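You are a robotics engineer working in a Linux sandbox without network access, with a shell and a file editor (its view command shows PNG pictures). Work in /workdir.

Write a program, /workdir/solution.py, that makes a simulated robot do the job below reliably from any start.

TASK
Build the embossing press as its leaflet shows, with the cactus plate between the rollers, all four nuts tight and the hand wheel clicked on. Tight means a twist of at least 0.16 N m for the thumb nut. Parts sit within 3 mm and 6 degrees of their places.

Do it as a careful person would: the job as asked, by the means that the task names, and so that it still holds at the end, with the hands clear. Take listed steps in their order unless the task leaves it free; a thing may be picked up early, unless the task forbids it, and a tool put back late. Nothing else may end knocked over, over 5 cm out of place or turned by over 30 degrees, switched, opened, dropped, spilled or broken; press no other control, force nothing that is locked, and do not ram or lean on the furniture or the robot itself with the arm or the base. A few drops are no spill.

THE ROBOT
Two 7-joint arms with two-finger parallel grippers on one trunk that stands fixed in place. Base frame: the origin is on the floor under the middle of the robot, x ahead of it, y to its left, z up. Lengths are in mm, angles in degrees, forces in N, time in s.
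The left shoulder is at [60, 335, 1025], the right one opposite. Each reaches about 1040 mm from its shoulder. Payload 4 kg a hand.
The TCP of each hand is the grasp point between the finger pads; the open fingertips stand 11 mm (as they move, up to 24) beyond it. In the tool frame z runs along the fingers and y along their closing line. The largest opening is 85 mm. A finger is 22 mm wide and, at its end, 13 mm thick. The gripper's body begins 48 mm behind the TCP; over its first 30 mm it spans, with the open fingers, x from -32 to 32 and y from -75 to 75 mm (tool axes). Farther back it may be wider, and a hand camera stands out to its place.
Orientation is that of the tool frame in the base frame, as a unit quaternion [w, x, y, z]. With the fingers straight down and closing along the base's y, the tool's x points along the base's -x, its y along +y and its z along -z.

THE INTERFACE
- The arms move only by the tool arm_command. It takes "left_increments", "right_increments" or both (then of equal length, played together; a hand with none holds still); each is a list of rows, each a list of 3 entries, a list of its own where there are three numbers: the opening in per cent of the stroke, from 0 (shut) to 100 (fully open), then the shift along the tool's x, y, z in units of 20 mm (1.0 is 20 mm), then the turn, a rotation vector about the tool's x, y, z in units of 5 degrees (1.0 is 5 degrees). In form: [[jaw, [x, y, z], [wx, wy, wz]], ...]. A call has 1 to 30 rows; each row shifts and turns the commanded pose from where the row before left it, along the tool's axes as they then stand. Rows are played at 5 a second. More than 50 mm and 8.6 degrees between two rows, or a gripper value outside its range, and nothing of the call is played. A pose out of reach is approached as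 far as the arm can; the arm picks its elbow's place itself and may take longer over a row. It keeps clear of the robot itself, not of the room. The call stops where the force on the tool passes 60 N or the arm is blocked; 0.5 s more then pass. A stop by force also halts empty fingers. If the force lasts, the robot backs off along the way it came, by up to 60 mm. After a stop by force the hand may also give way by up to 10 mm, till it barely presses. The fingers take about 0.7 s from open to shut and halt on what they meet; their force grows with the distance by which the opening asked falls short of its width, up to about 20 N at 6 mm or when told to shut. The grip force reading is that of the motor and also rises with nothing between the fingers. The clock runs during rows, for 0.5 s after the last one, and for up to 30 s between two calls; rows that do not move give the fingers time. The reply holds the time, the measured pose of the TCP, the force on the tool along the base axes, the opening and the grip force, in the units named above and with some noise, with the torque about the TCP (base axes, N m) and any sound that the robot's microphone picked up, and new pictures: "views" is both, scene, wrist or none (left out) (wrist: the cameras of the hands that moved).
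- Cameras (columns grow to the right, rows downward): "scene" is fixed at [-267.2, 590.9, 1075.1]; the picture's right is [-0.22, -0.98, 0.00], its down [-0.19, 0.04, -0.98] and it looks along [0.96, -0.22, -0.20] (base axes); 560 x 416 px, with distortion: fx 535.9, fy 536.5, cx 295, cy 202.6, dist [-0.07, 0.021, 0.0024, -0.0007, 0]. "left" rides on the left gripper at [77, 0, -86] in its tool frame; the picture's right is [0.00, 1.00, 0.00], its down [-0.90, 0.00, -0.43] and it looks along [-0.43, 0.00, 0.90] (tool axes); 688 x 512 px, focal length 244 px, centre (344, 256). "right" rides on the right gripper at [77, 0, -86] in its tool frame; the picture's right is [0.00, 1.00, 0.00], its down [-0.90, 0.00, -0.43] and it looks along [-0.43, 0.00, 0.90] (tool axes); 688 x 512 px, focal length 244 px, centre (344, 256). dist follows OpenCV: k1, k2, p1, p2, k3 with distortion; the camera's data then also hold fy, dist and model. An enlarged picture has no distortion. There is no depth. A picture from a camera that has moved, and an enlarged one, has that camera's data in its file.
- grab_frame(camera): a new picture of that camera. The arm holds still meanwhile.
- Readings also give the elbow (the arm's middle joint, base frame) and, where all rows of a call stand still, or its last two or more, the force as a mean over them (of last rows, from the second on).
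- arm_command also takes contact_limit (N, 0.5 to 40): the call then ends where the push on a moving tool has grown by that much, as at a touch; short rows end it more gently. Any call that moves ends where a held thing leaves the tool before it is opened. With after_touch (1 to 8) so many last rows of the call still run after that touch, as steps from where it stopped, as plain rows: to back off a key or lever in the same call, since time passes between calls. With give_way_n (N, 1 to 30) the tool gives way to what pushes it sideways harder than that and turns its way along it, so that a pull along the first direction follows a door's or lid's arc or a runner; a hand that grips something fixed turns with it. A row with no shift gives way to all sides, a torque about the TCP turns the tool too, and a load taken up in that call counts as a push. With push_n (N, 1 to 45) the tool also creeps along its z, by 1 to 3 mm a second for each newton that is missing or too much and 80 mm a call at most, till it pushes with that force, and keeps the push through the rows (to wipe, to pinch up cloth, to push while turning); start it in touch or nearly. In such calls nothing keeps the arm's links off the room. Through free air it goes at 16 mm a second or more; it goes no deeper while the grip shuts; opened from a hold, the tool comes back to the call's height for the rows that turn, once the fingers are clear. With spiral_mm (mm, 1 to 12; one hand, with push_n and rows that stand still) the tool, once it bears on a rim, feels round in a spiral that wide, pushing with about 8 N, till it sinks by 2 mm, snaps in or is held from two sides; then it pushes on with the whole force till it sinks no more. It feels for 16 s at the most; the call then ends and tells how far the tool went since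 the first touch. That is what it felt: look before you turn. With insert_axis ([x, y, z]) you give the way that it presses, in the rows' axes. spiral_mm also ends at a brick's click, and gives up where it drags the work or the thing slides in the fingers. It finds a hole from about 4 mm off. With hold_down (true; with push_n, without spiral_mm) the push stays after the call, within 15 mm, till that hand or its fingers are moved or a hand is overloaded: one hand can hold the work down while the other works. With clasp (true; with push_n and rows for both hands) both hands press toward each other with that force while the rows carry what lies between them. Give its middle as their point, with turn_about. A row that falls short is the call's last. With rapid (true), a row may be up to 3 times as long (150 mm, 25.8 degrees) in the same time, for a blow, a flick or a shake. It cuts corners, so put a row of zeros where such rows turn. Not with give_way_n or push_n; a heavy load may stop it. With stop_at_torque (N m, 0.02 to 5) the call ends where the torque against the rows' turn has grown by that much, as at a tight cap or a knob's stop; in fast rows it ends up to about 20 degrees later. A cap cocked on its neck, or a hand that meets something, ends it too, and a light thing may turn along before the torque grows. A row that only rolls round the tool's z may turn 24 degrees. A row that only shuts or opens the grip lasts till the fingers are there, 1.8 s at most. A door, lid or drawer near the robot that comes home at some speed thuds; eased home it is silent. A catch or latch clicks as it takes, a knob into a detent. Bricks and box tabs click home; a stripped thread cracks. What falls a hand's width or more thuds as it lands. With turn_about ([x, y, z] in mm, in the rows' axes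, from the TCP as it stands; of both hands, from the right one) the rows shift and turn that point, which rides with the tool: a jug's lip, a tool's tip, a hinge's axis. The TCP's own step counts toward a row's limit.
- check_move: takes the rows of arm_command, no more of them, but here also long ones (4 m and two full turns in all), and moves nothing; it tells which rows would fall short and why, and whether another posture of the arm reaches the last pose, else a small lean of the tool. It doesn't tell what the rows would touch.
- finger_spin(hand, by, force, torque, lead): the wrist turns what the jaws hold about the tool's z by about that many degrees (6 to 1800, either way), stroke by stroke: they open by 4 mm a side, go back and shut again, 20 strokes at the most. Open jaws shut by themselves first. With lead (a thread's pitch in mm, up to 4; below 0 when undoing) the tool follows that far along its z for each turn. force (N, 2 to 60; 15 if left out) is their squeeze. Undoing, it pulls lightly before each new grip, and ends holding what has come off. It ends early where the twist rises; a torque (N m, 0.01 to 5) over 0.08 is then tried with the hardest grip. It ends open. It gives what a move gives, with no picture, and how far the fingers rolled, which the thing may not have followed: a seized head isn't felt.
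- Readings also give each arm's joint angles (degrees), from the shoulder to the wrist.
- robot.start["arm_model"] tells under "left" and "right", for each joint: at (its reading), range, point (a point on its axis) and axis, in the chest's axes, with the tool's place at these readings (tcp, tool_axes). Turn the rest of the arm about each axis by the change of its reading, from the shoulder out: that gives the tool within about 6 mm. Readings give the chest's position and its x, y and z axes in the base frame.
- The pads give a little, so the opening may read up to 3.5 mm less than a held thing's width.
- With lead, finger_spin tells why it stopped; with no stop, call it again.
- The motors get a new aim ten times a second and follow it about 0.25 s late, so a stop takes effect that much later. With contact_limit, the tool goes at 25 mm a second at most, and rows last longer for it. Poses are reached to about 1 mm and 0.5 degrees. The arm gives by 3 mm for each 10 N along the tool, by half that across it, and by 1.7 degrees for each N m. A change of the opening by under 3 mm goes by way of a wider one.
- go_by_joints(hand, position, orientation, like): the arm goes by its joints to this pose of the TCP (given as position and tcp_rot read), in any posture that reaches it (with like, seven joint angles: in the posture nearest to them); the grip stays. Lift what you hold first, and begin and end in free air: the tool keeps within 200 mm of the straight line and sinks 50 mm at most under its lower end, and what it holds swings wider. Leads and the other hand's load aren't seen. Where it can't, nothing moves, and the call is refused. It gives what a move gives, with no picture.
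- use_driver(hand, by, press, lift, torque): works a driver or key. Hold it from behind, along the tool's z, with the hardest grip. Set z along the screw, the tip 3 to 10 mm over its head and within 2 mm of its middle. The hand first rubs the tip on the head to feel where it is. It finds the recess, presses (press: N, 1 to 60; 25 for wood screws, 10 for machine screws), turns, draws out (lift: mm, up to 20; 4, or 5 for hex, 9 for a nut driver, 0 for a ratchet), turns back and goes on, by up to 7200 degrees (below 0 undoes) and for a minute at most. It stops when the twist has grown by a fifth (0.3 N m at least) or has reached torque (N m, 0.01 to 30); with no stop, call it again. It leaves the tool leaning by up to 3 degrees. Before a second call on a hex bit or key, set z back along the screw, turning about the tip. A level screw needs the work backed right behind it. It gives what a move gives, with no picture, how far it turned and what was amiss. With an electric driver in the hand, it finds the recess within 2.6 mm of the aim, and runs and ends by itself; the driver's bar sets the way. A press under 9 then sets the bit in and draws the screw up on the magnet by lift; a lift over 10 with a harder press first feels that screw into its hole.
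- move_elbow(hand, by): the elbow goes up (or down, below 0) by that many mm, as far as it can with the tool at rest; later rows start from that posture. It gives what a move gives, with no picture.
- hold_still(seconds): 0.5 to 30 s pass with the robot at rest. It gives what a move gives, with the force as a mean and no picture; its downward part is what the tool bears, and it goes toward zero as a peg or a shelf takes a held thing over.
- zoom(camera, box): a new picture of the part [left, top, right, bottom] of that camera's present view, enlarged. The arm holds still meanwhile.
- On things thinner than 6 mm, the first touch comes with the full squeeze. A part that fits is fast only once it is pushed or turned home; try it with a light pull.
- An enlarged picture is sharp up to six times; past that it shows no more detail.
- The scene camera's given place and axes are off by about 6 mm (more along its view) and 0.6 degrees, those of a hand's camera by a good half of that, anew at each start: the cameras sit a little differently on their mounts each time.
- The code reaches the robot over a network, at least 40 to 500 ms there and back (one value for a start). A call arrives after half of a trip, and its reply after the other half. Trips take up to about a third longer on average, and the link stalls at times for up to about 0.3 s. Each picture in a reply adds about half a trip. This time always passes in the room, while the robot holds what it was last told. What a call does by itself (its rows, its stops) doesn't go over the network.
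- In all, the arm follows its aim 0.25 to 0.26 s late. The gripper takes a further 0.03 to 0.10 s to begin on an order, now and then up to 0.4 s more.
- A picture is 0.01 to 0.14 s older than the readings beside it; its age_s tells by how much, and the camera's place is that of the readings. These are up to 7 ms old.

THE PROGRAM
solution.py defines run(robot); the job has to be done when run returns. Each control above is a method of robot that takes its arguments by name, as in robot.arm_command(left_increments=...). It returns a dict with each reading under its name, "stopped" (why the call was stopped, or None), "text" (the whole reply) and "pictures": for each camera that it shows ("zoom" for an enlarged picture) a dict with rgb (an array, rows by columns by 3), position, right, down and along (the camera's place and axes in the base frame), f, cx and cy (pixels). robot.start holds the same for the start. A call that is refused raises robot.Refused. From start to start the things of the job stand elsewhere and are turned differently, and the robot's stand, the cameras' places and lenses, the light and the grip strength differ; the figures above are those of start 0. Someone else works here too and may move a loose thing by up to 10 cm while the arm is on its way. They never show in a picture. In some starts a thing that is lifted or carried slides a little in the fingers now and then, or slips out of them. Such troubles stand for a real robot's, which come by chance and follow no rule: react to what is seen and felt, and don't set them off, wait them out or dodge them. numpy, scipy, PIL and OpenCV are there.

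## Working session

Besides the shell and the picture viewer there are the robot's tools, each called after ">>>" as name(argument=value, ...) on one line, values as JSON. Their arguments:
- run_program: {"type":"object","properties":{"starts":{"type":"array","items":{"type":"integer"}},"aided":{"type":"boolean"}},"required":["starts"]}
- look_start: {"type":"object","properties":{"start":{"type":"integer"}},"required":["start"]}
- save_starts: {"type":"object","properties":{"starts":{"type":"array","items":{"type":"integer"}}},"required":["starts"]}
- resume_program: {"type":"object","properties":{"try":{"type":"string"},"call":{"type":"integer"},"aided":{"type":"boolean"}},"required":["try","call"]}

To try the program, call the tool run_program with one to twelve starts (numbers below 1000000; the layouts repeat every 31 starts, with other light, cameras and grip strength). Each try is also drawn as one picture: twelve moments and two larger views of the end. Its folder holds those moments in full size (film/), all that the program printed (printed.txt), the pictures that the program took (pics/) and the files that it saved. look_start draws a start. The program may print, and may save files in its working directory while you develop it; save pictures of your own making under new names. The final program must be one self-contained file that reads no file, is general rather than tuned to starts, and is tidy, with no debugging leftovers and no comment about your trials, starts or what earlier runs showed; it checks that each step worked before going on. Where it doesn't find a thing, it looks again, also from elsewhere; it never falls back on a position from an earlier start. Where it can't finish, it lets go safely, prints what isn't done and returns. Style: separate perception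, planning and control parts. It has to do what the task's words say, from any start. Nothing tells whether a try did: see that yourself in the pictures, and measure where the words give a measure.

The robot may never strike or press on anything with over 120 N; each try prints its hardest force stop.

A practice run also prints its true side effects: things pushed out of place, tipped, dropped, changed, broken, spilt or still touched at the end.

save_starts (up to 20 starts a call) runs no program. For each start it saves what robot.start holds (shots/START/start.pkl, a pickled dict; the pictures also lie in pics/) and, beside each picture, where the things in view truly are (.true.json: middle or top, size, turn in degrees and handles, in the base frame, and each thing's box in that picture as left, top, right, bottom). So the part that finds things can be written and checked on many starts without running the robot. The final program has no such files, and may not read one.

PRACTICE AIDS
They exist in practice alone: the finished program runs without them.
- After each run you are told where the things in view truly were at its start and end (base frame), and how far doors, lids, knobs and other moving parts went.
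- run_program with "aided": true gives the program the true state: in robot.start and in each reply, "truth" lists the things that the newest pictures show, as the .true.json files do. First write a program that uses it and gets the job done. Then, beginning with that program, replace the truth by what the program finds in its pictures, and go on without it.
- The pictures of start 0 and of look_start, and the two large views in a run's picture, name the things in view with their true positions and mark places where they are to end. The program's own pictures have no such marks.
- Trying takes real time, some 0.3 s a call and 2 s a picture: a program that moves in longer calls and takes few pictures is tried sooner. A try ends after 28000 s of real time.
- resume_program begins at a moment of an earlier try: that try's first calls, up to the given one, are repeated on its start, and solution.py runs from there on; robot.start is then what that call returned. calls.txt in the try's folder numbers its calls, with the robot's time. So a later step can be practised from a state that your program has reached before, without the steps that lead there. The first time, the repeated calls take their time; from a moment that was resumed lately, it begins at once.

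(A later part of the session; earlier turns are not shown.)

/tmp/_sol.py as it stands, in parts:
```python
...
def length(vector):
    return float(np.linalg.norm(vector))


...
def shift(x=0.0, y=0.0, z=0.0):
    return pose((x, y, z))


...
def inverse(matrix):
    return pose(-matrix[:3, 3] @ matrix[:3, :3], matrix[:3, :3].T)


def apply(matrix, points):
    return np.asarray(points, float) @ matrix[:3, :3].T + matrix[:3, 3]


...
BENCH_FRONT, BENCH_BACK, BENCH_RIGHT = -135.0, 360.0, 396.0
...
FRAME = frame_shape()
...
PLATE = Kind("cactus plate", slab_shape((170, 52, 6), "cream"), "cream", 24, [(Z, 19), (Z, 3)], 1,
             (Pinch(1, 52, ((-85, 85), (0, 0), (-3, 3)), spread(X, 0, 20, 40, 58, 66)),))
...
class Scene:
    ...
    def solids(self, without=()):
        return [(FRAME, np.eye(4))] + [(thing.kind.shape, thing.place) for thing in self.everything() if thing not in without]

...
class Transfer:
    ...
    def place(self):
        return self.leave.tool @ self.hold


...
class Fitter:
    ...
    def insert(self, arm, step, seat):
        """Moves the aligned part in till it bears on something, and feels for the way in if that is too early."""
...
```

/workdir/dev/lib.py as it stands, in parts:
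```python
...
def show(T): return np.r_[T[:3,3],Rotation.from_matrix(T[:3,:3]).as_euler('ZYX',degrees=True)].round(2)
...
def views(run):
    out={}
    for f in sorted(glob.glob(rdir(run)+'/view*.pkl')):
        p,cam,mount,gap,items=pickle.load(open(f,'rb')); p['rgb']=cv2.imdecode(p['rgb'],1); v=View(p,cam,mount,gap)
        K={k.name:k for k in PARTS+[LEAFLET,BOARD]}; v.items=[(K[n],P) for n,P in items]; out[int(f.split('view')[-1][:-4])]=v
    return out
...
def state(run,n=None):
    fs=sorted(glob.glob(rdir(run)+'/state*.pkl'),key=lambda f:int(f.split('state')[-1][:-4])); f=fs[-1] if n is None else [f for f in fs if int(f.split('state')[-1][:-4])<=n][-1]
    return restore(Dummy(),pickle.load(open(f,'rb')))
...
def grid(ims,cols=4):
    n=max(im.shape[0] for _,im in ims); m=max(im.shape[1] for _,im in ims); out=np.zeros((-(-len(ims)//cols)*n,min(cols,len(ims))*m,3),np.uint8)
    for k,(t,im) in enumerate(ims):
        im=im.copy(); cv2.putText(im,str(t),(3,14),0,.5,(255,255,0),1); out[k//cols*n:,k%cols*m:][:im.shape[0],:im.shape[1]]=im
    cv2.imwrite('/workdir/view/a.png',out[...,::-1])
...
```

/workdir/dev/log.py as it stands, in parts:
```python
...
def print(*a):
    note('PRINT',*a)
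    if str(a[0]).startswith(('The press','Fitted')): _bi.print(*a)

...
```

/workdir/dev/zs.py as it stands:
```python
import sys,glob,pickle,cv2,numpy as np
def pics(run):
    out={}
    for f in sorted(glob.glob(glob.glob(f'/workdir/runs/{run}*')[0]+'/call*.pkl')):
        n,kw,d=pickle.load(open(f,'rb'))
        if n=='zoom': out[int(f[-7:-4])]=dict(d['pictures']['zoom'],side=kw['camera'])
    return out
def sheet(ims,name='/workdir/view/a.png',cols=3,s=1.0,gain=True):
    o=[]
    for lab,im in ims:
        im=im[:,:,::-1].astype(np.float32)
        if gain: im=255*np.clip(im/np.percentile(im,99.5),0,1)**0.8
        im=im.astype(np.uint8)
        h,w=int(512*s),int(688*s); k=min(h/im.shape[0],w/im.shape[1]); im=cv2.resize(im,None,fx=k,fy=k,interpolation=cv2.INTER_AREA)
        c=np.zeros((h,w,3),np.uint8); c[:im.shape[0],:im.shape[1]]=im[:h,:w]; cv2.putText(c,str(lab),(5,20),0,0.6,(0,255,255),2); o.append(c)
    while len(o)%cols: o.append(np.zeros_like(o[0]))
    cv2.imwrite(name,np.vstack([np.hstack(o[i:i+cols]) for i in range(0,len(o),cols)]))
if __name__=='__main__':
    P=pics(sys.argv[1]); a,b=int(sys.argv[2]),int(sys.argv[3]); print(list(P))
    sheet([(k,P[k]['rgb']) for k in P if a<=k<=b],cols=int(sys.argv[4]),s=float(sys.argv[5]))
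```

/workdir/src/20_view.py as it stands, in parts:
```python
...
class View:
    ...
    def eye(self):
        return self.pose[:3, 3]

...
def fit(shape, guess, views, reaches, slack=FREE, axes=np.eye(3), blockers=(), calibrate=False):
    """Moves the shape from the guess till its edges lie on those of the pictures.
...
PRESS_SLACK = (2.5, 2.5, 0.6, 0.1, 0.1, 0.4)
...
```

```bash
cd /workdir; export OMP_NUM_THREADS=1 OPENBLAS_NUM_THREADS=1; cat src/20_view.py | sed -n 95,258p; cat > /tmp/t.py <<'E'
import sys; sys.path.insert(0,'/workdir/dev')
from lib import *
for r in ('021_start99',):
    V=views(r)
    for n,v in V.items():
        if n<270 or not any(k is PLATE and length(P[:2,3])<1 for k,P in v.items): continue
        sol=[(k.shape,P) for k,P in v.items if k is not PLATE]
        f=fit(FRAME,np.eye(4),[v],(4,2,1),PRESS_SLACK,blockers=sol+[(PLATE.shape,shift(z=52.5))])
        if f.count<30: continue
        seat=f.place@shift(z=52.5); p=fit(PLATE.shape,seat,[v],(5,2,1),(4,4,.1,.1,.1,4),blockers=sol+[(FRAME,np.eye(4))])
        if p.count>20: print(n,show(f.place),round(f.support,2),f.count,show(inverse(seat)@p.place)[[0,1,3]],round(p.support,2),p.count,v.eye.round())
E
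python3 /tmp/t.py
```

```text
    offset in mm of the edge found there and its clarity, which is 0 where there is none.
    """
    points, tangents = shape.edges(apply(inverse(place), view.eye))
    points, tangents = apply(place, points), tangents @ place[:3, :3].T
    across = np.cross(tangents, unit(points - view.eye))
    keep = np.linalg.norm(across, axis=1) > 0.25
    if keep.any():
        keep &= view.sample(view.clear, points) > 0.99
    for other, other_place in blockers:
        local = inverse(other_place)
        keep &= ~other.hides(apply(local, points), apply(local, view.eye), margin=0.3)
    points, tangents, across = points[keep], tangents[keep], unit(across[keep])
    if not len(points):
        return points, across, *np.zeros((2, 0, len(SEARCH)))

    pixel = max(view.pixel_size(place[:3, 3]), 0.12)
    step = max(reach, 4 * pixel) * (SEARCH[1] - SEARCH[0])
    span = max(1, round(1.2 * pixel / step))
    steps = np.arange(-21 - span, 22 + span) * step
    sideways = np.array([-1, 0, 1]) * min(2 * pixel, shape.spacing / 3)
    grid = (points[:, None, None] + steps[None, :, None, None] * across[:, None, None]
            + sideways[None, None, :, None] * tangents[:, None, None])
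    profile = view.sample(view.log, grid, np.nan).mean(2)
    contrast = np.nan_to_num(np.linalg.norm(profile[:, 2 * span:] - profile[:, :-2 * span], axis=2))
    before, top, after = contrast[:, :-2], contrast[:, 1:-1], contrast[:, 2:]
    offsets = steps[span + 1:-span - 1] + step * np.clip((before - after) / (2 * (before - 2 * top + after) - 1e-9), -1, 1)
    strength = np.maximum(top - 0.04, 0) * ((top > before) & (top >= after))
    return points, across, offsets, strength / (strength + 0.2)


@dataclass
class Fit:
    place: np.ndarray
    support: float
    count: int
    mount: np.ndarray


READING_SLACK = np.array([0.6, 0.6, 0.6, 0.08, 0.08, 0.08])
MOUNT_SLACK = np.array([3.0, 3.0, 4.0, 0.7, 0.7, 0.7])
FREE = (30, 30, 30, 30, 30, 30)
LEVEL = (30, 30, 0.2, 0.2, 0.2, 30)
ON_BENCH = (30, 30, 0.001, 0.001, 0.001, 30)


def nudge(state):
    return pose(state[:3], rotation(state[3:]))


def likelihoods(offsets, clarity, expected, width):
    return clarity * np.exp(-0.5 * ((offsets - expected[:, None]) / width[:, None]) ** 2)


def vote(rows, offsets, clarity, slack, reach, noise):
    """The shift of the shape, within reach and slack, that brings most of its edges onto the picture's."""
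    width = np.maximum(reach / 8, noise)
    stations = np.linspace(-reach, reach, 17)
    table = np.array([likelihoods(offsets, clarity, np.full(len(rows), s), width).max(1) for s in stations])
    trials = np.array(list(itertools.product(*[stations[2:-2] if s > reach / 2 else [0.0] for s in slack[:3]])))
    expected = np.round(trials @ rows[:, :3].T * 8 / reach).astype(int) + 8
    votes = table[np.clip(expected, 0, 16), np.arange(len(rows))].sum(1)
    return trials[(votes * (1 - 0.05 * np.linalg.norm(trials, axis=1) / reach)).argmax()]


def fit(shape, guess, views, reaches, slack=FREE, axes=np.eye(3), blockers=(), calibrate=False):
    """Moves the shape from the guess till its edges lie on those of the pictures.

    The slack tells how far, in mm and degrees along the given axes, the guess may be off. With
    several views each camera's pose may give within the noise of its reading; with calibrate, the
    seat of the camera on its mount is found too. The support is the share of edges that were found.
    """
    def jacobian(points, across, origin, frame):
        return np.hstack([across @ frame, np.radians(np.cross(points - origin, across) @ frame)])

    def placed():
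        return pose(guess[:3, 3] + axes @ state[0, :3], rotation(axes @ state[0, 3:]) @ guess[:3, :3])

    slacks = np.array([slack, MOUNT_SLACK if calibrate else [1e-3] * 6]
                      + [READING_SLACK if len(views) > 1 else [1e-3] * 6] * len(views), float)
    stiffness, state = slacks.ravel() ** -2, np.zeros(slacks.shape)
    support, count = 0.0, 0
    for stage, reach in enumerate(reaches):
        place, terms = placed(), []
        for k, view in enumerate(views):
            recorded = view.pose
            view.pose = recorded @ nudge(state[1] + state[2 + k])
            points, across, offsets, clarity = edge_candidates(view, shape, place, reach, blockers)
            rows = np.zeros((len(points), *state.shape))
            rows[:, 0] = jacobian(points, across, place[:3, 3], axes)
            rows[:, 1] = rows[:, 2 + k] = -jacobian(points, across, view.eye, view.pose[:3, :3])
            noise = np.full(len(points), max(0.35, 0.8 * view.pixel_size(place[:3, 3])))
            terms.append((rows.reshape(len(points), state.size), offsets, clarity, noise))
            view.pose = recorded
        rows, offsets, clarity, noise = (np.concatenate(column) for column in zip(*terms))
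        step, count = np.zeros(state.size), len(rows)
        if stage == 0 and reach > 2 and count:
            step[:3] = vote(rows, offsets, clarity, slack, reach, noise)
        for share in (0.35, 0.3, 0.25, 0.2, 0.15, 0.12):
            width = np.maximum(share * reach, noise)
            shares = likelihoods(offsets, clarity ** 2, rows @ step, width)
            total = shares.sum(1) + 1e-9
            weights = total / (total + 0.05) / width ** 2
            step = np.linalg.solve(rows.T @ (rows * weights[:, None]) + np.diag(stiffness),
                                   rows.T @ (weights * (shares * offsets).sum(1) / total) - stiffness * state.ravel())
        state += step.reshape(state.shape)
        found = likelihoods(offsets, np.minimum(3 * clarity, 1), rows @ step, 1.3 * noise)
        support = found.max(1, initial=0).sum() / (count + 3)
    return Fit(placed(), float(support), count, nudge(state[1]))


def teal_pixels(view):
    red, green, blue = np.moveaxis(view.log, 2, 0)
    return ((green - red > 0.22) & (blue - red > 0.15) & (green - blue > -0.15)).astype(np.float32)


def find_frame(views, base):
    """The rough pose of the press's frame, with its front toward the robot's base, or None."""
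    cell = 5.0
    xs, ys = np.meshgrid(np.arange(100, 1150, cell), np.arange(-900, 900, cell), indexing="ij")
    layers = []
    for height in (8, 35):
        points = apply(base, np.stack([xs, ys, np.full_like(xs, BENCH_HEIGHT + height)], -1))
        teal = sum(view.sample(teal_pixels(view) * view.clear, points) for view in views)
        seen = sum(view.sample(view.clear, points) for view in views)
        layers.append(((teal - 2 * (seen - teal)) / np.maximum(seen, 1.5)).astype(np.float32))
    u, v = (np.indices((51, 51)) - 25) * cell
    best = (0.25, None)
    for yaw in range(0, 180, 3):
        x, y = abs(rotation(-yaw * Z)[:2, :2] @ [u.ravel(), v.ravel()]).reshape(2, 51, 51)
        sections = [(x < 100) & (y < 50), (x > 36) & (x < 80) & (y < 14) | (x > 10) & (x < 42) & (abs(y - 40) < 6)]
        score = sum(share * cv2.filter2D(layer, -1, section / section.sum())
                    for share, layer, section in zip((0.7, 0.3), layers, sections))
        peak = np.unravel_index(score.argmax(), score.shape)
        if score[peak] > best[0]:
            best = (score[peak], shift(xs[peak], ys[peak], BENCH_HEIGHT) @ turn(Z, yaw))
    place = best[1]
    if place is None:
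        return None
    if place[:2, 1] @ place[:2, 3] < 0:
        place = place @ turn(Z, 180)
    fits = [fit(FRAME, base @ place @ turn(Z, yaw), [view], (10, 5, 3, 2), ON_BENCH) for yaw in (-3, 0, 3) for view in views]
    return max(fits, key=lambda found: found.support * min(found.count, 300)).place


PRESS_SLACK = (2.5, 2.5, 0.6, 0.1, 0.1, 0.4)
SEAT_SLACK = (2, 2, 1, 2, 2, 2)
JUST_TAKEN = (2.5, 0.6, 0.7, 0.7, 0.5, 0.7)
CARRIED = (0.5, 0.3, 0.5, 0.3, 0.3, 0.3)
SLID = (2.0, 0.4, 12.0, 0.7, 8.0, 0.7)


def find_in_hand(shape, tool, hold, view, slack, blockers):
    """Fits a held thing near its hold, its pose in the tool's axes, or else where it may have slid or swung to."""
    guess, closing = tool @ hold, tool[:3, 1]
    best = fit(shape, guess, [view], (2.5, 1.5, 1), slack, tool[:3, :3], blockers)
    if best.support > 0.8:
        return best
    axes = pointing(unit(closing * closing[2] - Z), tool[:3, 0])
    pads = tool @ shift(z=fingertip(view.gap) - 8)
    slid = [fit(shape, pads @ turn(Y, a) @ inverse(pads) @ guess, [view], (12, 6, 3, 1.5, 1), SLID, axes, blockers)
            for a in (0, -7, 7, -15, 15, -25, 25)]
    slid = max(slid, key=lambda found: found.support * min(found.count, best.count))
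    note("   slid", show(inverse(guess) @ slid.place), slid.support, slid.count, "firm", best.support, best.count)
    return slid if slid.support * min(slid.count, best.count) > (best.support + 0.12) * best.count else best
273 [-1.03  0.99  0.22 -0.04 -0.04 -0.04] 0.73 133 [-0.76  0.69  0.67] 0.9 132 [135.   4. 199.]
288 [-0.19  0.4  -0.4  -0.01 -0.11  0.19] 0.83 139 [-1.45  0.16  0.63] 0.75 125 [ -3.  78. 194.]
291 [-0.58  0.45 -2.2   0.04 -0.03  0.24] 0.74 142 [-1.33  1.76  1.38] 0.62 99 [ -3.  78. 173.]
295 [-0.73 -0.18  0.9   0.07 -0.    0.18] 0.79 166 [-1.17  0.15  0.61] 0.87 135 [ -4.  77. 214.]
329 [-1.05 -1.05  0.78  0.23  0.07  0.06] 0.55 107 [1.26 1.52 0.31] 0.75 80 [106.  43. 218.]
332 [ 0.47  0.06 -0.69 -0.37  0.06  0.15] 0.64 93 [-0.11  1.35  0.87] 0.76 57 [106.  43. 188.]
336 [ 0.56  1.36  0.87 -0.25  0.05  0.16] 0.77 88 [-0.4   1.03  0.85] 0.85 139 [106.  43. 230.]
381 [-0.3  -0.56 -0.85 -0.39 -0.02  0.13] 0.57 81 [-0.47  0.69  0.64] 0.73 61 [ 26. -37. 235.]
384 [ 0.35 -0.08 -0.97 -0.51 -0.14 -0.04] 0.51 72 [-1.42  0.35  0.57] 0.66 54 [ 26. -38. 207.]
388 [ 0.23  0.25 -0.85  0.03 -0.21  0.11] 0.73 43 [-1.1   0.13  0.76] 0.84 85 [ 15. -38. 248.]
402 [-0.06 -0.81 -0.4  -0.27 -0.14 -0.  ] 0.75 93 [-0.77  0.53  0.63] 0.93 66 [  8. 110. 220.]
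406 [-2.2  -0.75  0.45 -0.11 -0.03 -0.02] 0.77 96 [-0.79  0.39  0.63] 0.93 70 [  5. 108. 207.]
414 [-1.89 -0.72 -0.   -0.42 -0.01  0.05] 0.84 52 [-0.43  0.09  0.9 ] 0.88 150 [-42. -36. 243.]
454 [-0.31 -1.22 -0.86 -0.21 -0.18 -0.04] 0.73 97 [-0.31  0.2   0.98] 0.9 47 [ 66. 109. 220.]
457 [-0.41 -0.42 -0.31 -0.22 -0.13 -0.01] 0.73 98 [-0.4   0.35  0.84] 0.92 51 [ 65. 108. 207.]
465 [-0.48  1.43  1.47 -0.2   0.12  0.08] 0.75 123 [-1.36  0.53  0.64] 0.89 92 [102.  66. 244.]
479 [ 0.16  0.12 -1.29 -0.14 -0.09  0.16] 0.69 47 [-1.5   0.66  0.8 ] 0.8 137 [  7.  28. 219.]
483 [-0.14 -0.23 -0.86 -0.17 -0.    0.21] 0.65 51 [-1.52  0.92  0.78] 0.76 173 [  5.  25. 206.]
491 [-0.26 -1.02 -0.24 -0.2   0.11  0.06] 0.75 46 [-0.77  0.67  0.75] 0.91 75 [ -20. -117.  244.]
506 [-0.15  0.33 -0.06 -0.1  -0.05  0.01] 0.73 71 [-0.89  0.92  0.63] 0.88 137 [ 82.  17. 220.]
509 [-0.75  0.32  0.16 -0.11 -0.04 -0.01] 0.77 73 [-0.78  0.94  0.6 ] 0.86 131 [ 81.  17. 207.]
517 [-1.58  1.13 -0.45  0.02  0.08  0.04] 0.71 84 [-1.17  0.18  0.48] 0.87 112 [  -4. -108.  245.]
558 [-0.73  0.81 -0.67 -0.29 -0.08 -0.01] 0.7 60 [-0.56 -3.46  1.54] 0.89 123 [ -3.  -5. 154.]
562 [ 0.56 -3.32 -0.03  0.43 -0.02 -0.05] 0.55 60 [-1.47 -3.45  0.51] 0.83 123 [ -4.  -9. 196.]
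564 [-0.15  0.31 -0.41  0.   -0.02  0.  ] 0.75 50 [-1.1  -2.94  1.3 ] 0.9 126 [ -3.   1. 282.]
566 [ 0.35  0.01  0.03  0.03 -0.16  0.1 ] 0.72 136 [-1.04 -3.08  1.51] 0.9 110 [-67. 112. 240.]
568 [-0.71  1.06 -0.35  0.   -0.24  0.05] 0.63 134 [-0.87 -2.92  1.28] 0.91 112 [ 62. 112. 240.]
```

```bash
cd /workdir; for s in 93 96 99; do echo == $s; sed -n '/STEP hand wheel/,/SEAT hand/p' runs/021_start$s/log.txt | grep -v "^   \|^route\|zoom\|hover" | sed -n '/TRANSFER/,$p' | sed -e 's/{.*}//; s/ r[0-9.]* c[0-9]*//; s/j7 [-0-9.]* j6 [-0-9.]*//; s/(left hand)//; s/the force on the tool changed.*/touch/' | tail -19 | cut -c1-220; done; sed -n 1,220p src/00_geometry.py | grep -n "^def \|^class \|    def "
```

```text
== 93
#460 go_by_joints  t=1578.7 [483.6, 254.3, 869.5] F[-0.6, 0.0, -0.8] T[0.02, 0.02, 0.0] gap 53.6  
#461 go_by_joints  t=1580.4 [485.7, 274.0, 790.4] F[-0.9, -0.3, -0.1] T[0.03, -0.02, -0.03] gap 53.6  
in hand [-0.0 0.1 -0.2 -0.0 0.0 0.1] 0.855463502611882 87
press [-0.7 0.0 0.5 -0.1 0.0 -0.0] 0.5326977433330325 5
#463 arm_command  t=1581.6 [486.5, 274.5, 792.0] F[0.1, -0.3, -0.8] T[0.0, -0.04, 0.02] gap 53.6  
#464 arm_command  t=1585.0 [502.3, 292.7, 793.2] F[1.1, -1.0, 1.0] T[-0.03, 0.02, -0.02] gap 53.6  heard: snap | stopped in row 12 : touch
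inserted -0.2725453375413167 [0.6 -2.1 -1.8 0.3 -0.2 -0.1] [1.48 0.07 1.  ]
#465 arm_command  t=1588.4 [505.1, 292.1, 792.9] F[-17.6, -16.5, 7.4] T[-0.25, 0.31, -0.02] gap 53.6  
pushed -1.4930889103101066 
#466 arm_command  t=1589.5 [504.9, 292.1, 793.0] F[-0.2, 0.1, 1.0] T[-0.01, 0.01, -0.01] gap 53.6  stopped in row 2 : touch
pulled -1.3234850777989777 True
#467 arm_command  t=1591.3 [505.2, 292.2, 793.0] F[-5.9, -5.5, 2.6] T[-0.03, 0.03, 0.08] gap 53.6  
in hand [0.0 -0.7 -0.7 -0.1 0.0 -0.0] 0.8090218700148007 20
to go -0.840819541257332
#469 arm_command  t=1593.2 [505.2, 292.2, 793.0] F[-0.1, -0.2, -1.0] T[0.01, 0.0, 0.02] gap 70.2  
#470 arm_command  t=1595.1 [505.5, 290.9, 835.2] F[-0.7, 0.5, 0.6] T[0.03, -0.02, -0.02] gap 70.2  
#471 arm_command  t=1596.3 [506.0, 290.5, 835.4] F[-0.1, 0.7, 0.1] T[0.0, -0.04, -0.03] gap 85.3  
press [0.5 -3.1 0.5 0.1 -0.0 -0.1] 0.7140429987464897 64
SEAT hand wheel [-0.8 1.3 1.4 -0.3 0.0 1.3] 0.8169365289194072 45
== 96
#486 go_by_joints  t=1883.7 [510.5, 219.3, 812.8] F[0.6, 0.3, 0.5] T[0.01, -0.02, -0.01] gap 53.6  
#487 go_by_joints  t=1885.7 [520.8, 236.4, 789.7] F[0.1, -0.4, -0.8] T[0.01, 0.01, 0.0] gap 53.6  
in hand [0.1 0.0 -0.1 -0.1 0.0 0.1] 0.8510512609084988 85
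press [-0.0 0.2 -0.0 0.4 0.0 -0.0] 0.7692919210138609 15
#489 arm_command  t=1886.7 [521.1, 237.4, 789.1] F[-0.4, -0.5, -0.5] T[0.03, 0.01, 0.02] gap 53.6  
#490 arm_command  t=1889.2 [535.4, 252.4, 790.4] F[-0.3, 2.1, 2.6] T[0.06, -0.01, 0.0] gap 53.6  stopped in row 10 : touch
inserted 3.0005877612782115 [-2.7 -0.0 -1.6 -0.2 0.2 -0.0] [-1.7   1.27  2.6 ]
#491 arm_command  t=1892.6 [548.3, 263.6, 789.1] F[-20.3, -15.0, 5.1] T[-0.14, 0.24, 0.28] gap 53.3  heard: snap
pushed -13.738957685905063 snap
#492 arm_command  t=1893.6 [548.1, 263.6, 789.1] F[-0.2, 1.0, 1.1] T[-0.08, 0.08, 0.03] gap 53.3  stopped in row 2 : touch
pulled -13.66073840091645 True
#493 arm_command  t=1895.3 [548.1, 263.5, 789.0] F[-8.0, -3.7, 3.5] T[-0.1, 0.16, 0.03] gap 53.3  
in hand [-0.0 0.1 0.1 0.0 -0.0 0.0] 0.6863907518249819 7
to go -13.70690945429368
#495 arm_command  t=1897.3 [548.3, 263.6, 789.1] F[0.3, 0.0, 0.2] T[-0.01, 0.01, 0.01] gap 71.3  
#496 arm_command  t=1899.1 [544.4, 259.6, 827.4] F[0.6, -0.4, 0.0] T[0.01, 0.04, 0.0] gap 71.3  
#497 arm_command  t=1900.3 [544.5, 259.7, 827.3] F[-0.8, -0.1, -0.4] T[-0.01, 0.0, 0.01] gap 85.2  
press [0.2 -4.1 -0.9 0.2 0.1 0.2] 0.7599737518891605 50
SEAT hand wheel [0.5 1.3 2.3 0.2 0.0 -0.5] 0.7288470126748107 59
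== 99
press [-0.7 1.5 -0.6 -0.2 0.0 0.0] 0.7164869432763439 22
#551 arm_command  t=1967.8 [487.1, 345.9, 797.0] F[0.1, 0.4, -0.5] T[0.03, -0.06, 0.0] gap 53.6  
in hand [0.1 -0.1 0.2 -0.1 0.0 0.1] 0.7926697305338974 92
press [2.4 0.0 -0.1 0.0 -0.0 0.0] 0.33113910241291594 3
#553 arm_command  t=1970.0 [488.3, 346.5, 797.6] F[0.4, -0.6, -0.7] T[0.05, -0.02, -0.01] gap 53.6  
#554 arm_command  t=1973.3 [504.3, 364.0, 799.6] F[-0.5, -2.8, 0.0] T[-0.18, 0.12, -0.02] gap 53.6  heard: snap
inserted -0.8785218837871724 [1.3 -1.1 -2.9 0.1 -0.0 -0.1] [ 1.64 -2.32  0.  ]
#555 arm_command  t=1976.9 [505.2, 364.0, 798.2] F[-17.9, -18.4, 3.7] T[-0.27, 0.27, 0.16] gap 53.6  
pushed -1.076415014571765 
#556 arm_command  t=1978.2 [504.9, 364.0, 798.2] F[0.2, -1.1, -2.6] T[-0.12, 0.12, 0.04] gap 53.6  stopped in row 2 : touch
pulled -1.0906638352324904 True
#557 arm_command  t=1980.2 [504.7, 364.2, 798.6] F[-4.1, -6.1, -3.2] T[-0.19, 0.13, 0.02] gap 53.6  
in hand [-0.1 0.2 0.3 -0.0 -0.0 -0.0] 0.8223988005887307 22
to go -1.312774969902037
#559 arm_command  t=1982.7 [504.7, 364.1, 798.6] F[-0.4, 0.3, 0.0] T[-0.01, 0.02, -0.03] gap 71.2  
#560 arm_command  t=1984.7 [504.1, 363.4, 841.4] F[0.2, -0.6, 0.4] T[-0.04, -0.01, -0.01] gap 71.2  
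#561 arm_command  t=1986.2 [504.0, 363.5, 841.0] F[0.3, 1.1, -0.3] T[0.01, -0.02, 0.05] gap 84.9  
press [2.1 -2.7 1.4 -0.5 0.0 0.0] 0.6222227722509709 63
SEAT hand wheel [-3.2 0.6 -0.5 -0.7 0.0 1.3] 0.805782671868062 44
26:def unit(vectors):
30:def length(vector):
34:def pose(origin=(0, 0, 0), axes=np.eye(3)):
41:def shift(x=0.0, y=0.0, z=0.0):
45:def rotation(vector):
50:def rotation_vector(matrix):
54:def turn(axis, degrees):
58:def inverse(matrix):
62:def apply(matrix, points):
66:def moved(matrix, offset):
70:def dot(a, b):
74:def arctan(y, x):
78:def angle(a, b):
82:def swing(a, b):
87:def upright(up):
92:def heading(vector):
96:def pointing(direction, camera_side):
102:def level(azimuth):
107:def difference(a, b):
112:def between(a, b, share):
118:def interpolate(start, goal, stride, arc=6.0):
125:class Shape:
128:    def __init__(self, spacing=3.0):
133:    def piece(self, corners, colour):
140:    def _edge(self, points, tangents):
144:    def _along(self, a, b):
148:    def line(self, *corners):
153:    def ring(self, centre, axis, radius):
159:    def _spokes(axis, count):
163:    def box(self, xs, ys, zs, colour, edges=True):
170:    def cylinder(self, centre, axis, radius, span, colour, rims=(True, True)):
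179:    def corners(self):
183:    def cloud(self):
195:    def _planes(self):
199:    def hides(self, points, eye, margin=-0.25):
208:    def edges(self, eye):
```

```bash
cd /workdir; export OMP_NUM_THREADS=1 OPENBLAS_NUM_THREADS=1; python3 dev/why.py 021_start102,-278,-48 021_start101,327,34 021_start98,328,-35; cat > dev/map.py <<'E'
import sys; sys.path.insert(0,'/workdir/dev')
from lib import *
def plan_view(b,S=0.62):
    sc=b.scene; W,H=int(1000*S),int(560*S); im=np.full((H,W,3),255,np.uint8); T=lambda p:np.c_[(p[...,0].ravel()+560)*S,(380-p[...,1].ravel())*S].astype(np.int32)
    for m,c in((sc.bare,(225,225,225)),(sc.wood,(200,160,100))):
        for u in T(sc.cells[m]): cv2.rectangle(im,tuple(u-1),tuple(u+1),c,-1)
    col=dict(gold=(230,180,0),teal=(0,140,140),black=(0,0,0),steel=(120,120,160),slate=(70,80,110),cream=(150,200,120),red=(220,0,0),wood=(160,110,50),white=(200,200,255))
    for shape,place in sorted(sc.solids(),key=lambda s:s[1][2,3]):
        for c,k in zip(shape.pieces,shape.colours): cv2.polylines(im,[cv2.convexHull(T(apply(place,c)))],True,col.get(k,(0,200,0)),1)
    cv2.polylines(im,[T(np.array([[-600,BENCH_FRONT],[BENCH_RIGHT,BENCH_FRONT],[BENCH_RIGHT,BENCH_BACK],[-600,BENCH_BACK]]))],False,(0,0,255))
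    return im
if __name__=='__main__':
    grid([(a,plan_view(state(a.split(',')[0],*map(int,a.split(',')[1:])))) for a in sys.argv[1:]],2)
E
python3 dev/map.py 021_start102 021_start101 021_start98 021_start104,250 021_start97 021_start103
```

```text
black roller [-278.09  -48.52   20.72 -175.62  -45.     -0.29] lift [ 0.  0. 30.]
  left {26.0: (480, 0)} 5.6
    26 [-278.  -46.   40.   94.    7. -180.] 4 -7.0 {}
    26 [-278.  -46.   39.   94.    7. -180.] 4 -7.0 {}
  right {26.0: (16, 0)} 0.1
    26 [-273.  -77.   30.   75.  -50. -156.] 40 -3.2 {'wood': -3.2}
    26 [-274.  -77.   30.   75.  -50. -156.] 41 -3.2 {'wood': -3.2}
cap bar [ 327.91   34.33    4.85 -101.86   -0.22   -0.14] lift [ 0.  0. 30.]
  right {16.0: (282, 0), 10.0: (0, 0)} 1.1
    16 [ 328.   34.   26.   78.    0. -180.] 2 -13.5 wall
    16 [ 328.   34.   27.   78.    0. -180.] 3 -13.5 wall
  left {16.0: (0, 0), 10.0: (0, 0)} 0.0
cap bar [ 329.43  -37.41    4.89 -118.19    0.07    0.14] lift [ 0.  0. 30.]
  right {16.0: (257, 0), 10.0: (0, 0)} 0.2
    16 [331. -35.  28.  62.   7. 180.] 8 -39.0 wall
    16 [331. -35.  29.  62.   7. 180.] 10 -39.0 wall
  left {16.0: (1, 1), 10.0: (0, 0)} 0.0
    16 [308. -78.  25.  62. -53. 180.] 61 5.0 {}
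```

View /workdir/view/a.png

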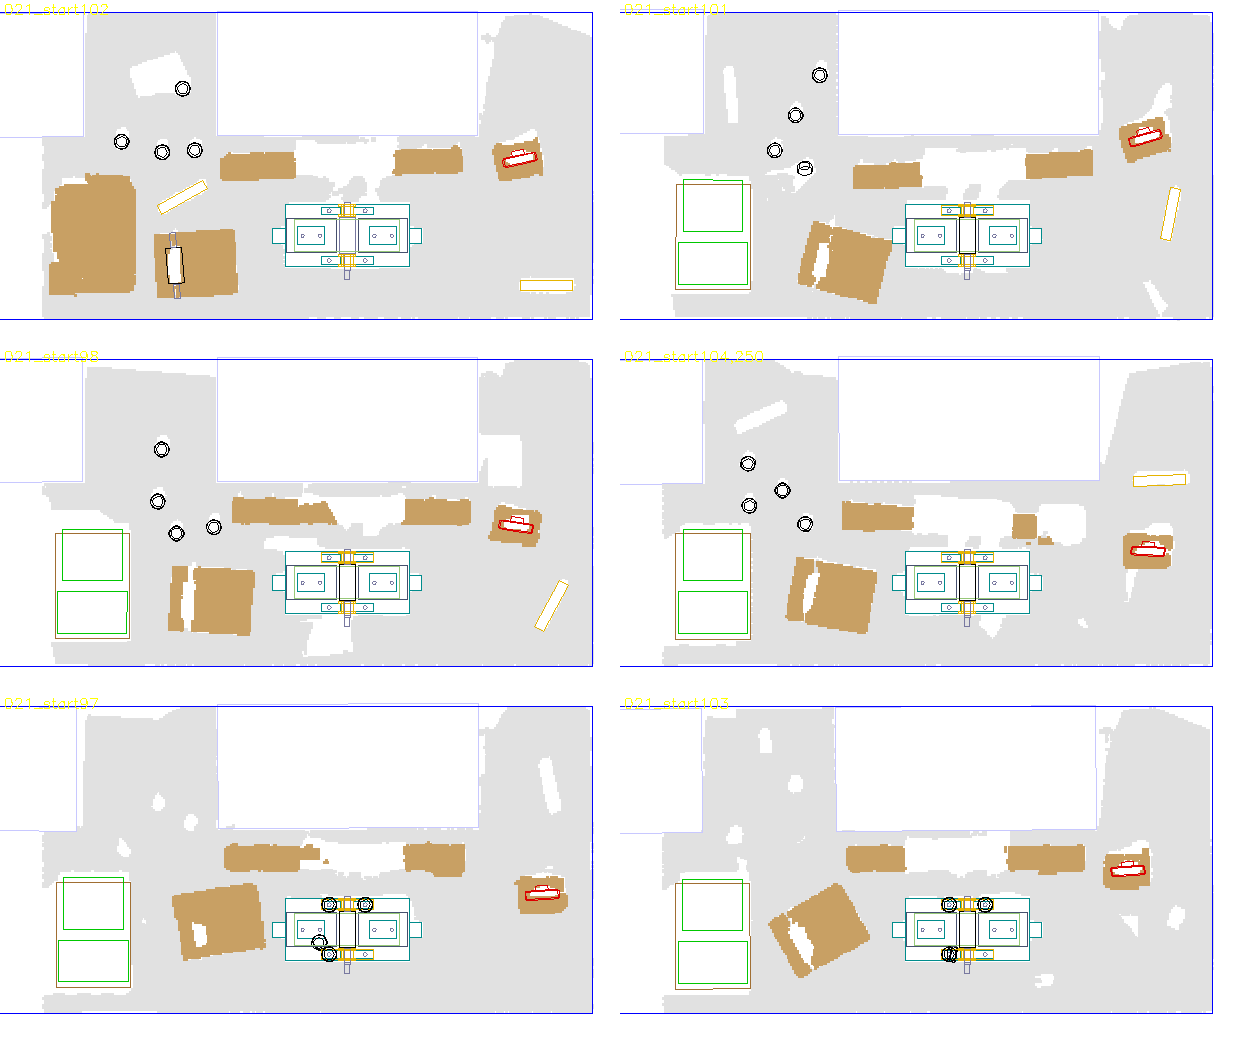

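```bash
cd /workdir; export OMP_NUM_THREADS=1 OPENBLAS_NUM_THREADS=1; grep -h "garden\|leaflet " runs/021_start102/log.txt | head; grep -h "^  garden" runs/021_start*/log.txt; grep -h "^  leaflet" runs/021_start*/log.txt | awk '{print $2,$3}' | tr '\n' ' '; grep -n "zoom" runs/021_start102/log.txt | head -11 | cut -c1-20 | tr '\n' ' '; cat dev/v.py
```

```text
   leaflet [0.8 161.3 0.0 0.1 -0.0 -0.0] 2.7354603194880447 0.940345936665712
   leaflet [-635.0 159.0 -0.0 0.3 -0.0 0.0] 1.03743928501792 0.8321998177082696
   seed garden board [  0. 390.] 0 0.63 0.23
   seed garden board [120.  63.] 0 0.52 None
   seed garden board [572.  46.] 0 0.46 None
   seed garden board [  0. 117.] 0 0.57 None
   seed garden board [141.  75.] 0 0.61 0.28
   seed garden board [120. 504.] 0 0.47 None
   seed garden board [367. 345.] 0 0.38 None
   seed garden board [153. 247.] 0 1.16 0.65
  garden board [-410.6 -5.7 10.0 -0.0 -0.2 -0.1] 0.68 
  garden board [-409.7 -2.3 10.0 -0.1 -0.3 -0.0] 0.69 
  garden board [-410.2 -10.7 10.0 0.1 -0.3 -0.0] 0.60 
  garden board [-409.8 -6.1 10.0 -0.1 -0.0 -0.0] 0.68 
  garden board [-406.9 -5.7 10.1 -0.0 0.0 0.0] 0.70 
  garden board [-409.5 -4.5 10.1 -0.2 -0.3 -0.0] 0.65 
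  garden board [-409.2 -5.8 10.1 -0.0 -0.3 -0.1] 0.66 
  garden board [-408.5 -7.6 10.0 0.0 0.2 -0.0] 0.83 
  garden board [-409.2 -8.3 10.0 0.1 -0.3 -0.1] 0.65 
  garden board [-411.0 -5.8 10.1 -0.1 -0.3 -0.0] 0.69 
  garden board [-409.3 -10.1 10.0 0.2 -0.2 -0.0] 0.53 
[0.4 161.7 [-637.8 163.8 [1.9 163.3 [-635.4 164.5 [0.8 161.3 [-635.0 159.0 [-1.1 160.3 [-637.6 155.9 [3.4 164.4 [-636.3 159.6 [71.5 159.6 [-635.7 161.0 [11.2 165.9 [-638.7 163.2 [14.2 160.5 [-637.4 161.5 [2.2 166.7 [-635.3 160.9 [1.8 163.8 [-646.8 159.0 [0.6 162.9 [-636.6 161.9 [33.5 160.7 [-638.4 158.7 5:#3 zoom {} t=None  8:#5 zoom {} t=None  11:#7 zoom {} t=None 14:#9 zoom {} t=None 17:#11 zoom {} t=Non 21:#13 zoom {} t=Non 24:#15 zoom {} t=Non 27:#17 zoom {} t=Non 30:#19 zoom {} t=Non 33:#21 zoom {} t=Non 172:#23 zoom {} t=No import sys; sys.path.insert(0,'/workdir/dev')
from lib import *
V=views(sys.argv[1]); ids=[i for i in V if any(int(a.split('-')[0])<=i<=int(a.split('-')[-1]) for a in sys.argv[2].split(','))]
ov='-n' not in sys.argv; n=len(ids); cols=1 if n==1 else 2 if n in(2,4) else 3 if n<=9 else 4 if n<=12 else 6
sheet([(i,draw(V[i],[(FRAME,np.eye(4))]+[(k.shape,p) for k,p in V[i].items] if ov else [],hand=ov,r=14)) for i in ids],cols=cols,s={1:1.4,2:1.15,3:.85,4:.66,6:.45}[cols],gain=False); print(ids)
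```

```bash
cd /workdir; export OMP_NUM_THREADS=1 OPENBLAS_NUM_THREADS=1; grep -n "garden" runs/021_start102/log.txt | tail -4; grep -A22 "^survey" runs/021_start102/log.txt | cut -c1-80; python3 dev/v.py 021_start102 19,21
```

```text
45:   seed garden board [362. 365.] 0 0.87 0.17
46:   seed garden board [645. 155.] 0 0.48 None
47:   review garden board [-410.0 -5.0 10.0 -1.8 0.1 -0.0] 0.65 0.38 [0.6]
48:   seed garden board [125. 490.] 0 0.83 0.27
survey 
  leaflet [0.8 161.3 0.0 0.1 -0.0 -0.0] 1.00 
  leaflet [-635.0 159.0 -0.0 0.3 -0.0 0.0] 1.00 
  cactus plate [-7.0 115.0 18.8 -178.2 -0.0 -0.3] 0.79 
  hand wheel [278.5 122.4 31.1 12.2 0.0 0.1] 0.83 
  black roller [-278.2 -50.7 20.9 -175.6 -0.0 0.1] 0.72 
  feed table [335.0 10.9 2.8 -92.8 -0.1 -0.1] 0.94 
  feed table [-306.1 256.7 3.4 -161.2 0.1 -0.2] 0.70 
  cap bar [320.3 -80.8 5.0 179.8 -0.0 0.4] 0.77 
  cap bar [-265.8 59.2 5.0 -150.7 0.0 0.1] 0.90 
  bearing block [-129.4 -56.6 16.0 -121.6 -0.1 -0.0] 0.89 
  bearing block [175.2 -79.6 16.0 -12.8 -0.0 -0.0] 0.92 
  bearing block [218.8 48.0 16.0 -124.6 -0.0 0.0] 0.75 
  bearing block [180.1 -10.5 16.0 -130.3 0.0 -0.0] 0.74 
  thumb nut [-363.9 151.5 7.0 -179.9 -0.1 -0.0] 0.67 
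  thumb nut [-298.3 134.3 7.0 180.0 0.0 0.0] 0.71 
  thumb nut [-264.5 236.0 7.0 179.5 0.1 -0.1] 0.52 
  thumb nut [-245.7 137.7 7.0 -180.0 0.1 0.0] 0.71 
  steel roller [-210.4 -47.2 13.1 5.6 15.0 -0.2] 0.62
STEP lower back block 21
route [-80.9 -121.0 106.6 127.0 2.4 -180.0]
#22 go_by_joints {'hand': 'left'} t=84.8 r24.3 c75 [377.6, 422.5, 847.0] F[0.7, 
#23 zoom {} t=None r2.1 c75  
[19, 21]
```

View /workdir/view/a.png

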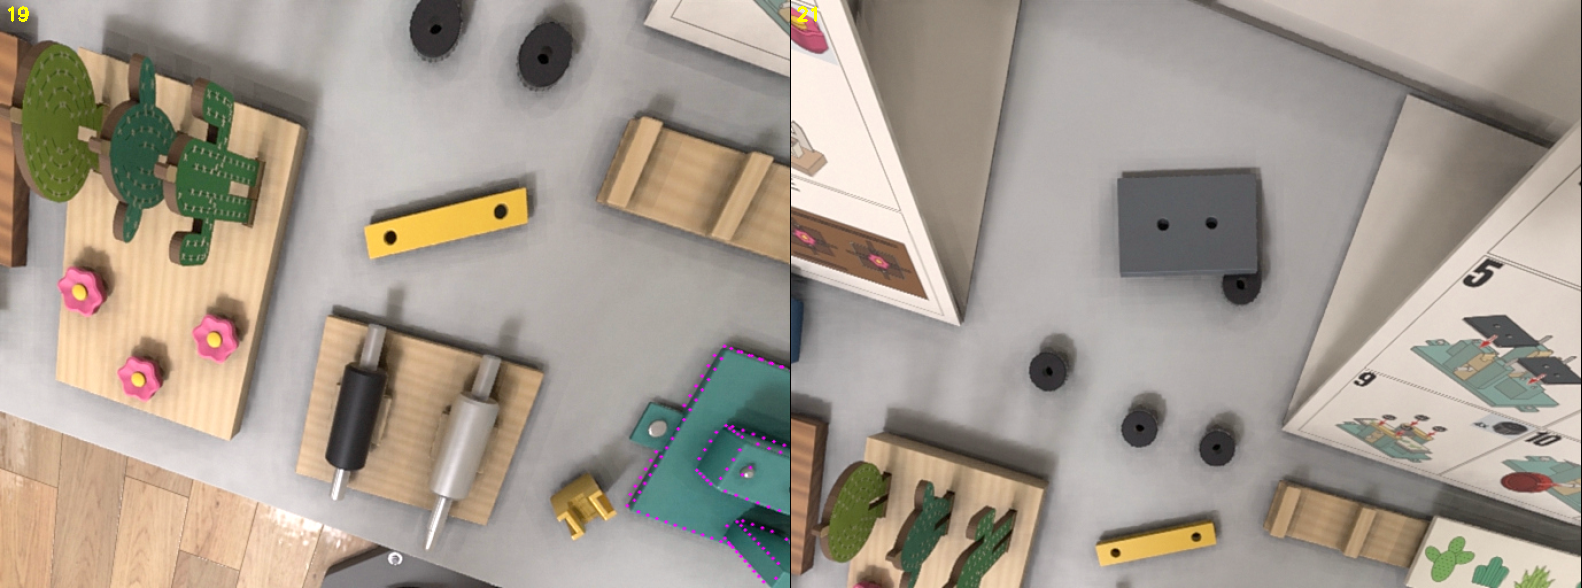

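```bash
cd /workdir; export OMP_NUM_THREADS=1 OPENBLAS_NUM_THREADS=1; sed -n 118,220p src/00_geometry.py; grep -n "^#\|STEP" runs/021_start97/log.txt | awk '{for(i=1;i<=NF;i++) if($i ~ /^c[0-9]+$/){c=substr($i,2); if(c-p>25) print c-p, $1, s; p=c}; if($1 ~ /STEP/) s=$0}' | head -20; for r in 99 102 103 95 100 101; do echo $r; grep "^#\|STEP" runs/021_start$r/log.txt | awk '{for(i=1;i<=NF;i++) if($i ~ /^c[0-9]+$/){c=substr($i,2); if(c-p>25) print c-p, $1, s; p=c}; if($1 ~ /STEP/) s=$0}' | head -5; done
```

```text
def interpolate(start, goal, stride, arc=6.0):
    """Evenly spaced poses after start up to goal, no farther apart than the stride and the arc."""
    distance, degrees = difference(start, goal)
    count = int(np.ceil(max(1, distance / stride, degrees / arc)))
    return [between(start, goal, (k + 1) / count) for k in range(count)]


class Shape:
    """A rigid thing made of convex pieces, with the edges that a camera sees on it."""

    def __init__(self, spacing=3.0):
        self.spacing = spacing
        self.pieces, self.faces, self.colours, self.barrels = [], [], [], []
        self.points, self.tangents = np.zeros((0, 3)), np.zeros((0, 3))

    def piece(self, corners, colour):
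        corners = np.array(corners, float)
        self.pieces.append(corners)
        self.faces.append(np.unique(ConvexHull(corners).equations.round(5), axis=0))
        self.colours.append(colour)
        return self

    def _edge(self, points, tangents):
        self.points = np.vstack([self.points, points])
        self.tangents = np.vstack([self.tangents, np.broadcast_to(tangents, points.shape)])

    def _along(self, a, b):
        count = max(1, round(length(b - a) / self.spacing) - 1)
        return a + np.linspace(0, 1, count + 2)[1:-1, None] * (b - a)

    def line(self, *corners):
        for a, b in itertools.pairwise(np.array(corners, float)):
            self._edge(self._along(a, b), unit(b - a))
        return self

    def ring(self, centre, axis, radius):
        spokes = self._spokes(axis, max(12, round(6.3 * radius / self.spacing)))
        self._edge(centre + radius * spokes, np.cross(axis, spokes))
        return self

    @staticmethod
    def _spokes(axis, count):
        angles = np.arange(count) * 2 * np.pi / count
        return np.outer(np.cos(angles), np.roll(axis, 1)) + np.outer(np.sin(angles), np.roll(axis, 2))

    def box(self, xs, ys, zs, colour, edges=True):
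        corners = np.array(list(itertools.product(xs, ys, zs)), float)
        for a, b in itertools.combinations(corners, 2):
            if edges and np.count_nonzero(a - b) == 1:
                self.line(a, b)
        return self.piece(corners, colour)

    def cylinder(self, centre, axis, radius, span, colour, rims=(True, True)):
        ends = [np.array(centre, float) + s * axis for s in span]
        for end, rim in zip(ends, rims):
            if rim:
                self.ring(end, axis, radius)
        self.barrels.append((self._along(*ends), axis, radius))
        return self.piece(np.vstack([end + radius * self._spokes(axis, 16) for end in ends]), colour)

    def corners(self):
        return np.vstack(self.pieces)

    def cloud(self):
        """Points all over the surface."""
        patches = []
        for corners in self.pieces:
            for a, b, c in corners[ConvexHull(corners).simplices]:
                count = int(max(length(a - b), length(b - c), length(c - a)) / self.spacing) + 2
                s, t = np.indices((count, count)).reshape(2, -1) / (count - 1)
                patches.append((a + np.outer(s, b - a) + np.outer(t, c - a))[s + t < 1.001])
        points = np.vstack([self.corners, *patches])
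        return points[np.unique(np.round(points / self.spacing), axis=0, return_index=True)[1]]

    def _planes(self):
        most = max(len(faces) for faces in self.faces)
        return np.array([np.resize(faces, (most, 4)) for faces in self.faces])

    def hides(self, points, eye, margin=-0.25):
        """Which points the shape, grown by the margin, hides from the eye."""
        normals, offsets = self._planes[..., :3], self._planes[..., 3:] - margin
        near, far = normals @ points.T + offsets, (normals @ eye)[..., None] + offsets
        crossing = near / (near - far + 1e-9)
        enters = np.where(far < near, crossing, 0).max(1)
        leaves = np.where(far > near, crossing, 1).min(1)
        return (np.maximum(enters, 0) < np.minimum(leaves, 1)).any(0)

    def edges(self, eye):
        """Points and tangents of the edges and outlines that are in view of the eye."""
        points, tangents = [self.points], [self.tangents]
        for spine, axis, radius in self.barrels:
            out = eye - spine[0] - axis * ((eye - spine[0]) @ axis)
            lean = min(1.0, radius / length(out))
            for sign in SIGNS:
                spoke = lean * unit(out) + sign * np.sqrt(1 - lean ** 2) * np.cross(axis, unit(out))
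                points.append(spine + radius * spoke)
                tangents.append(np.broadcast_to(axis, spine.shape))
        points, tangents = np.vstack(points), np.vstack(tangents)
        seen = ~self.hides(points, eye)
        return points[seen], tangents[seen]
37 151:#23 149:STEP lower back block 22
283 753:#284 654:STEP cactus plate 266
455 805:#315 783:STEP black roller 303
436 854:#342 834:STEP back cap bar 332
466 902:#370 882:STEP front cap bar 359
454 944:#398 924:STEP front cap bar 387
367 984:#421 982:STEP thumb nut 1 420
355 1004:#433 982:STEP thumb nut 1 420
440 1064:#468 1042:STEP thumb nut 2 456
470 1191:#489 1073:STEP thumb nut 2 474
491 1229:#513 1211:STEP thumb nut 2 504
512 1289:#549 1265:STEP thumb nut 3 534
453 1330:#576 1310:STEP thumb nut 3 565
415 1383:#606 1381:STEP thumb nut 4 605
445 1397:#615 1395:STEP thumb nut 4 614
556 1406:#619 1404:STEP thumb nut 4 618
511 1415:#623 1413:STEP thumb nut 4 622
524 1427:#630 1425:STEP thumb nut 4 629
452 1436:#634 1434:STEP thumb nut 4 633
459 1445:#638 1443:STEP thumb nut 4 637
99
66 #22 STEP lower back block 21
116 #421 STEP thumb nut 2 420
102
64 #22 STEP lower back block 21
32 #247 STEP black roller 246
31 #251 STEP black roller 250
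33 #256 STEP black roller 255
26 #262 STEP black roller 261
103
41 #22 STEP lower back block 21
33 #141 STEP right feed table 131
85 #302 STEP thumb nut 1 301
115 #387 STEP thumb nut 4 386
112 #393 STEP thumb nut 4 392
95
39 #22 STEP lower back block 21
102 #377 STEP thumb nut 1 376
100
31 #22 STEP lower back block 21
81 #102 STEP steel roller 98
101
42 #24 STEP lower back block 23
26 #177 STEP left feed table 167
```

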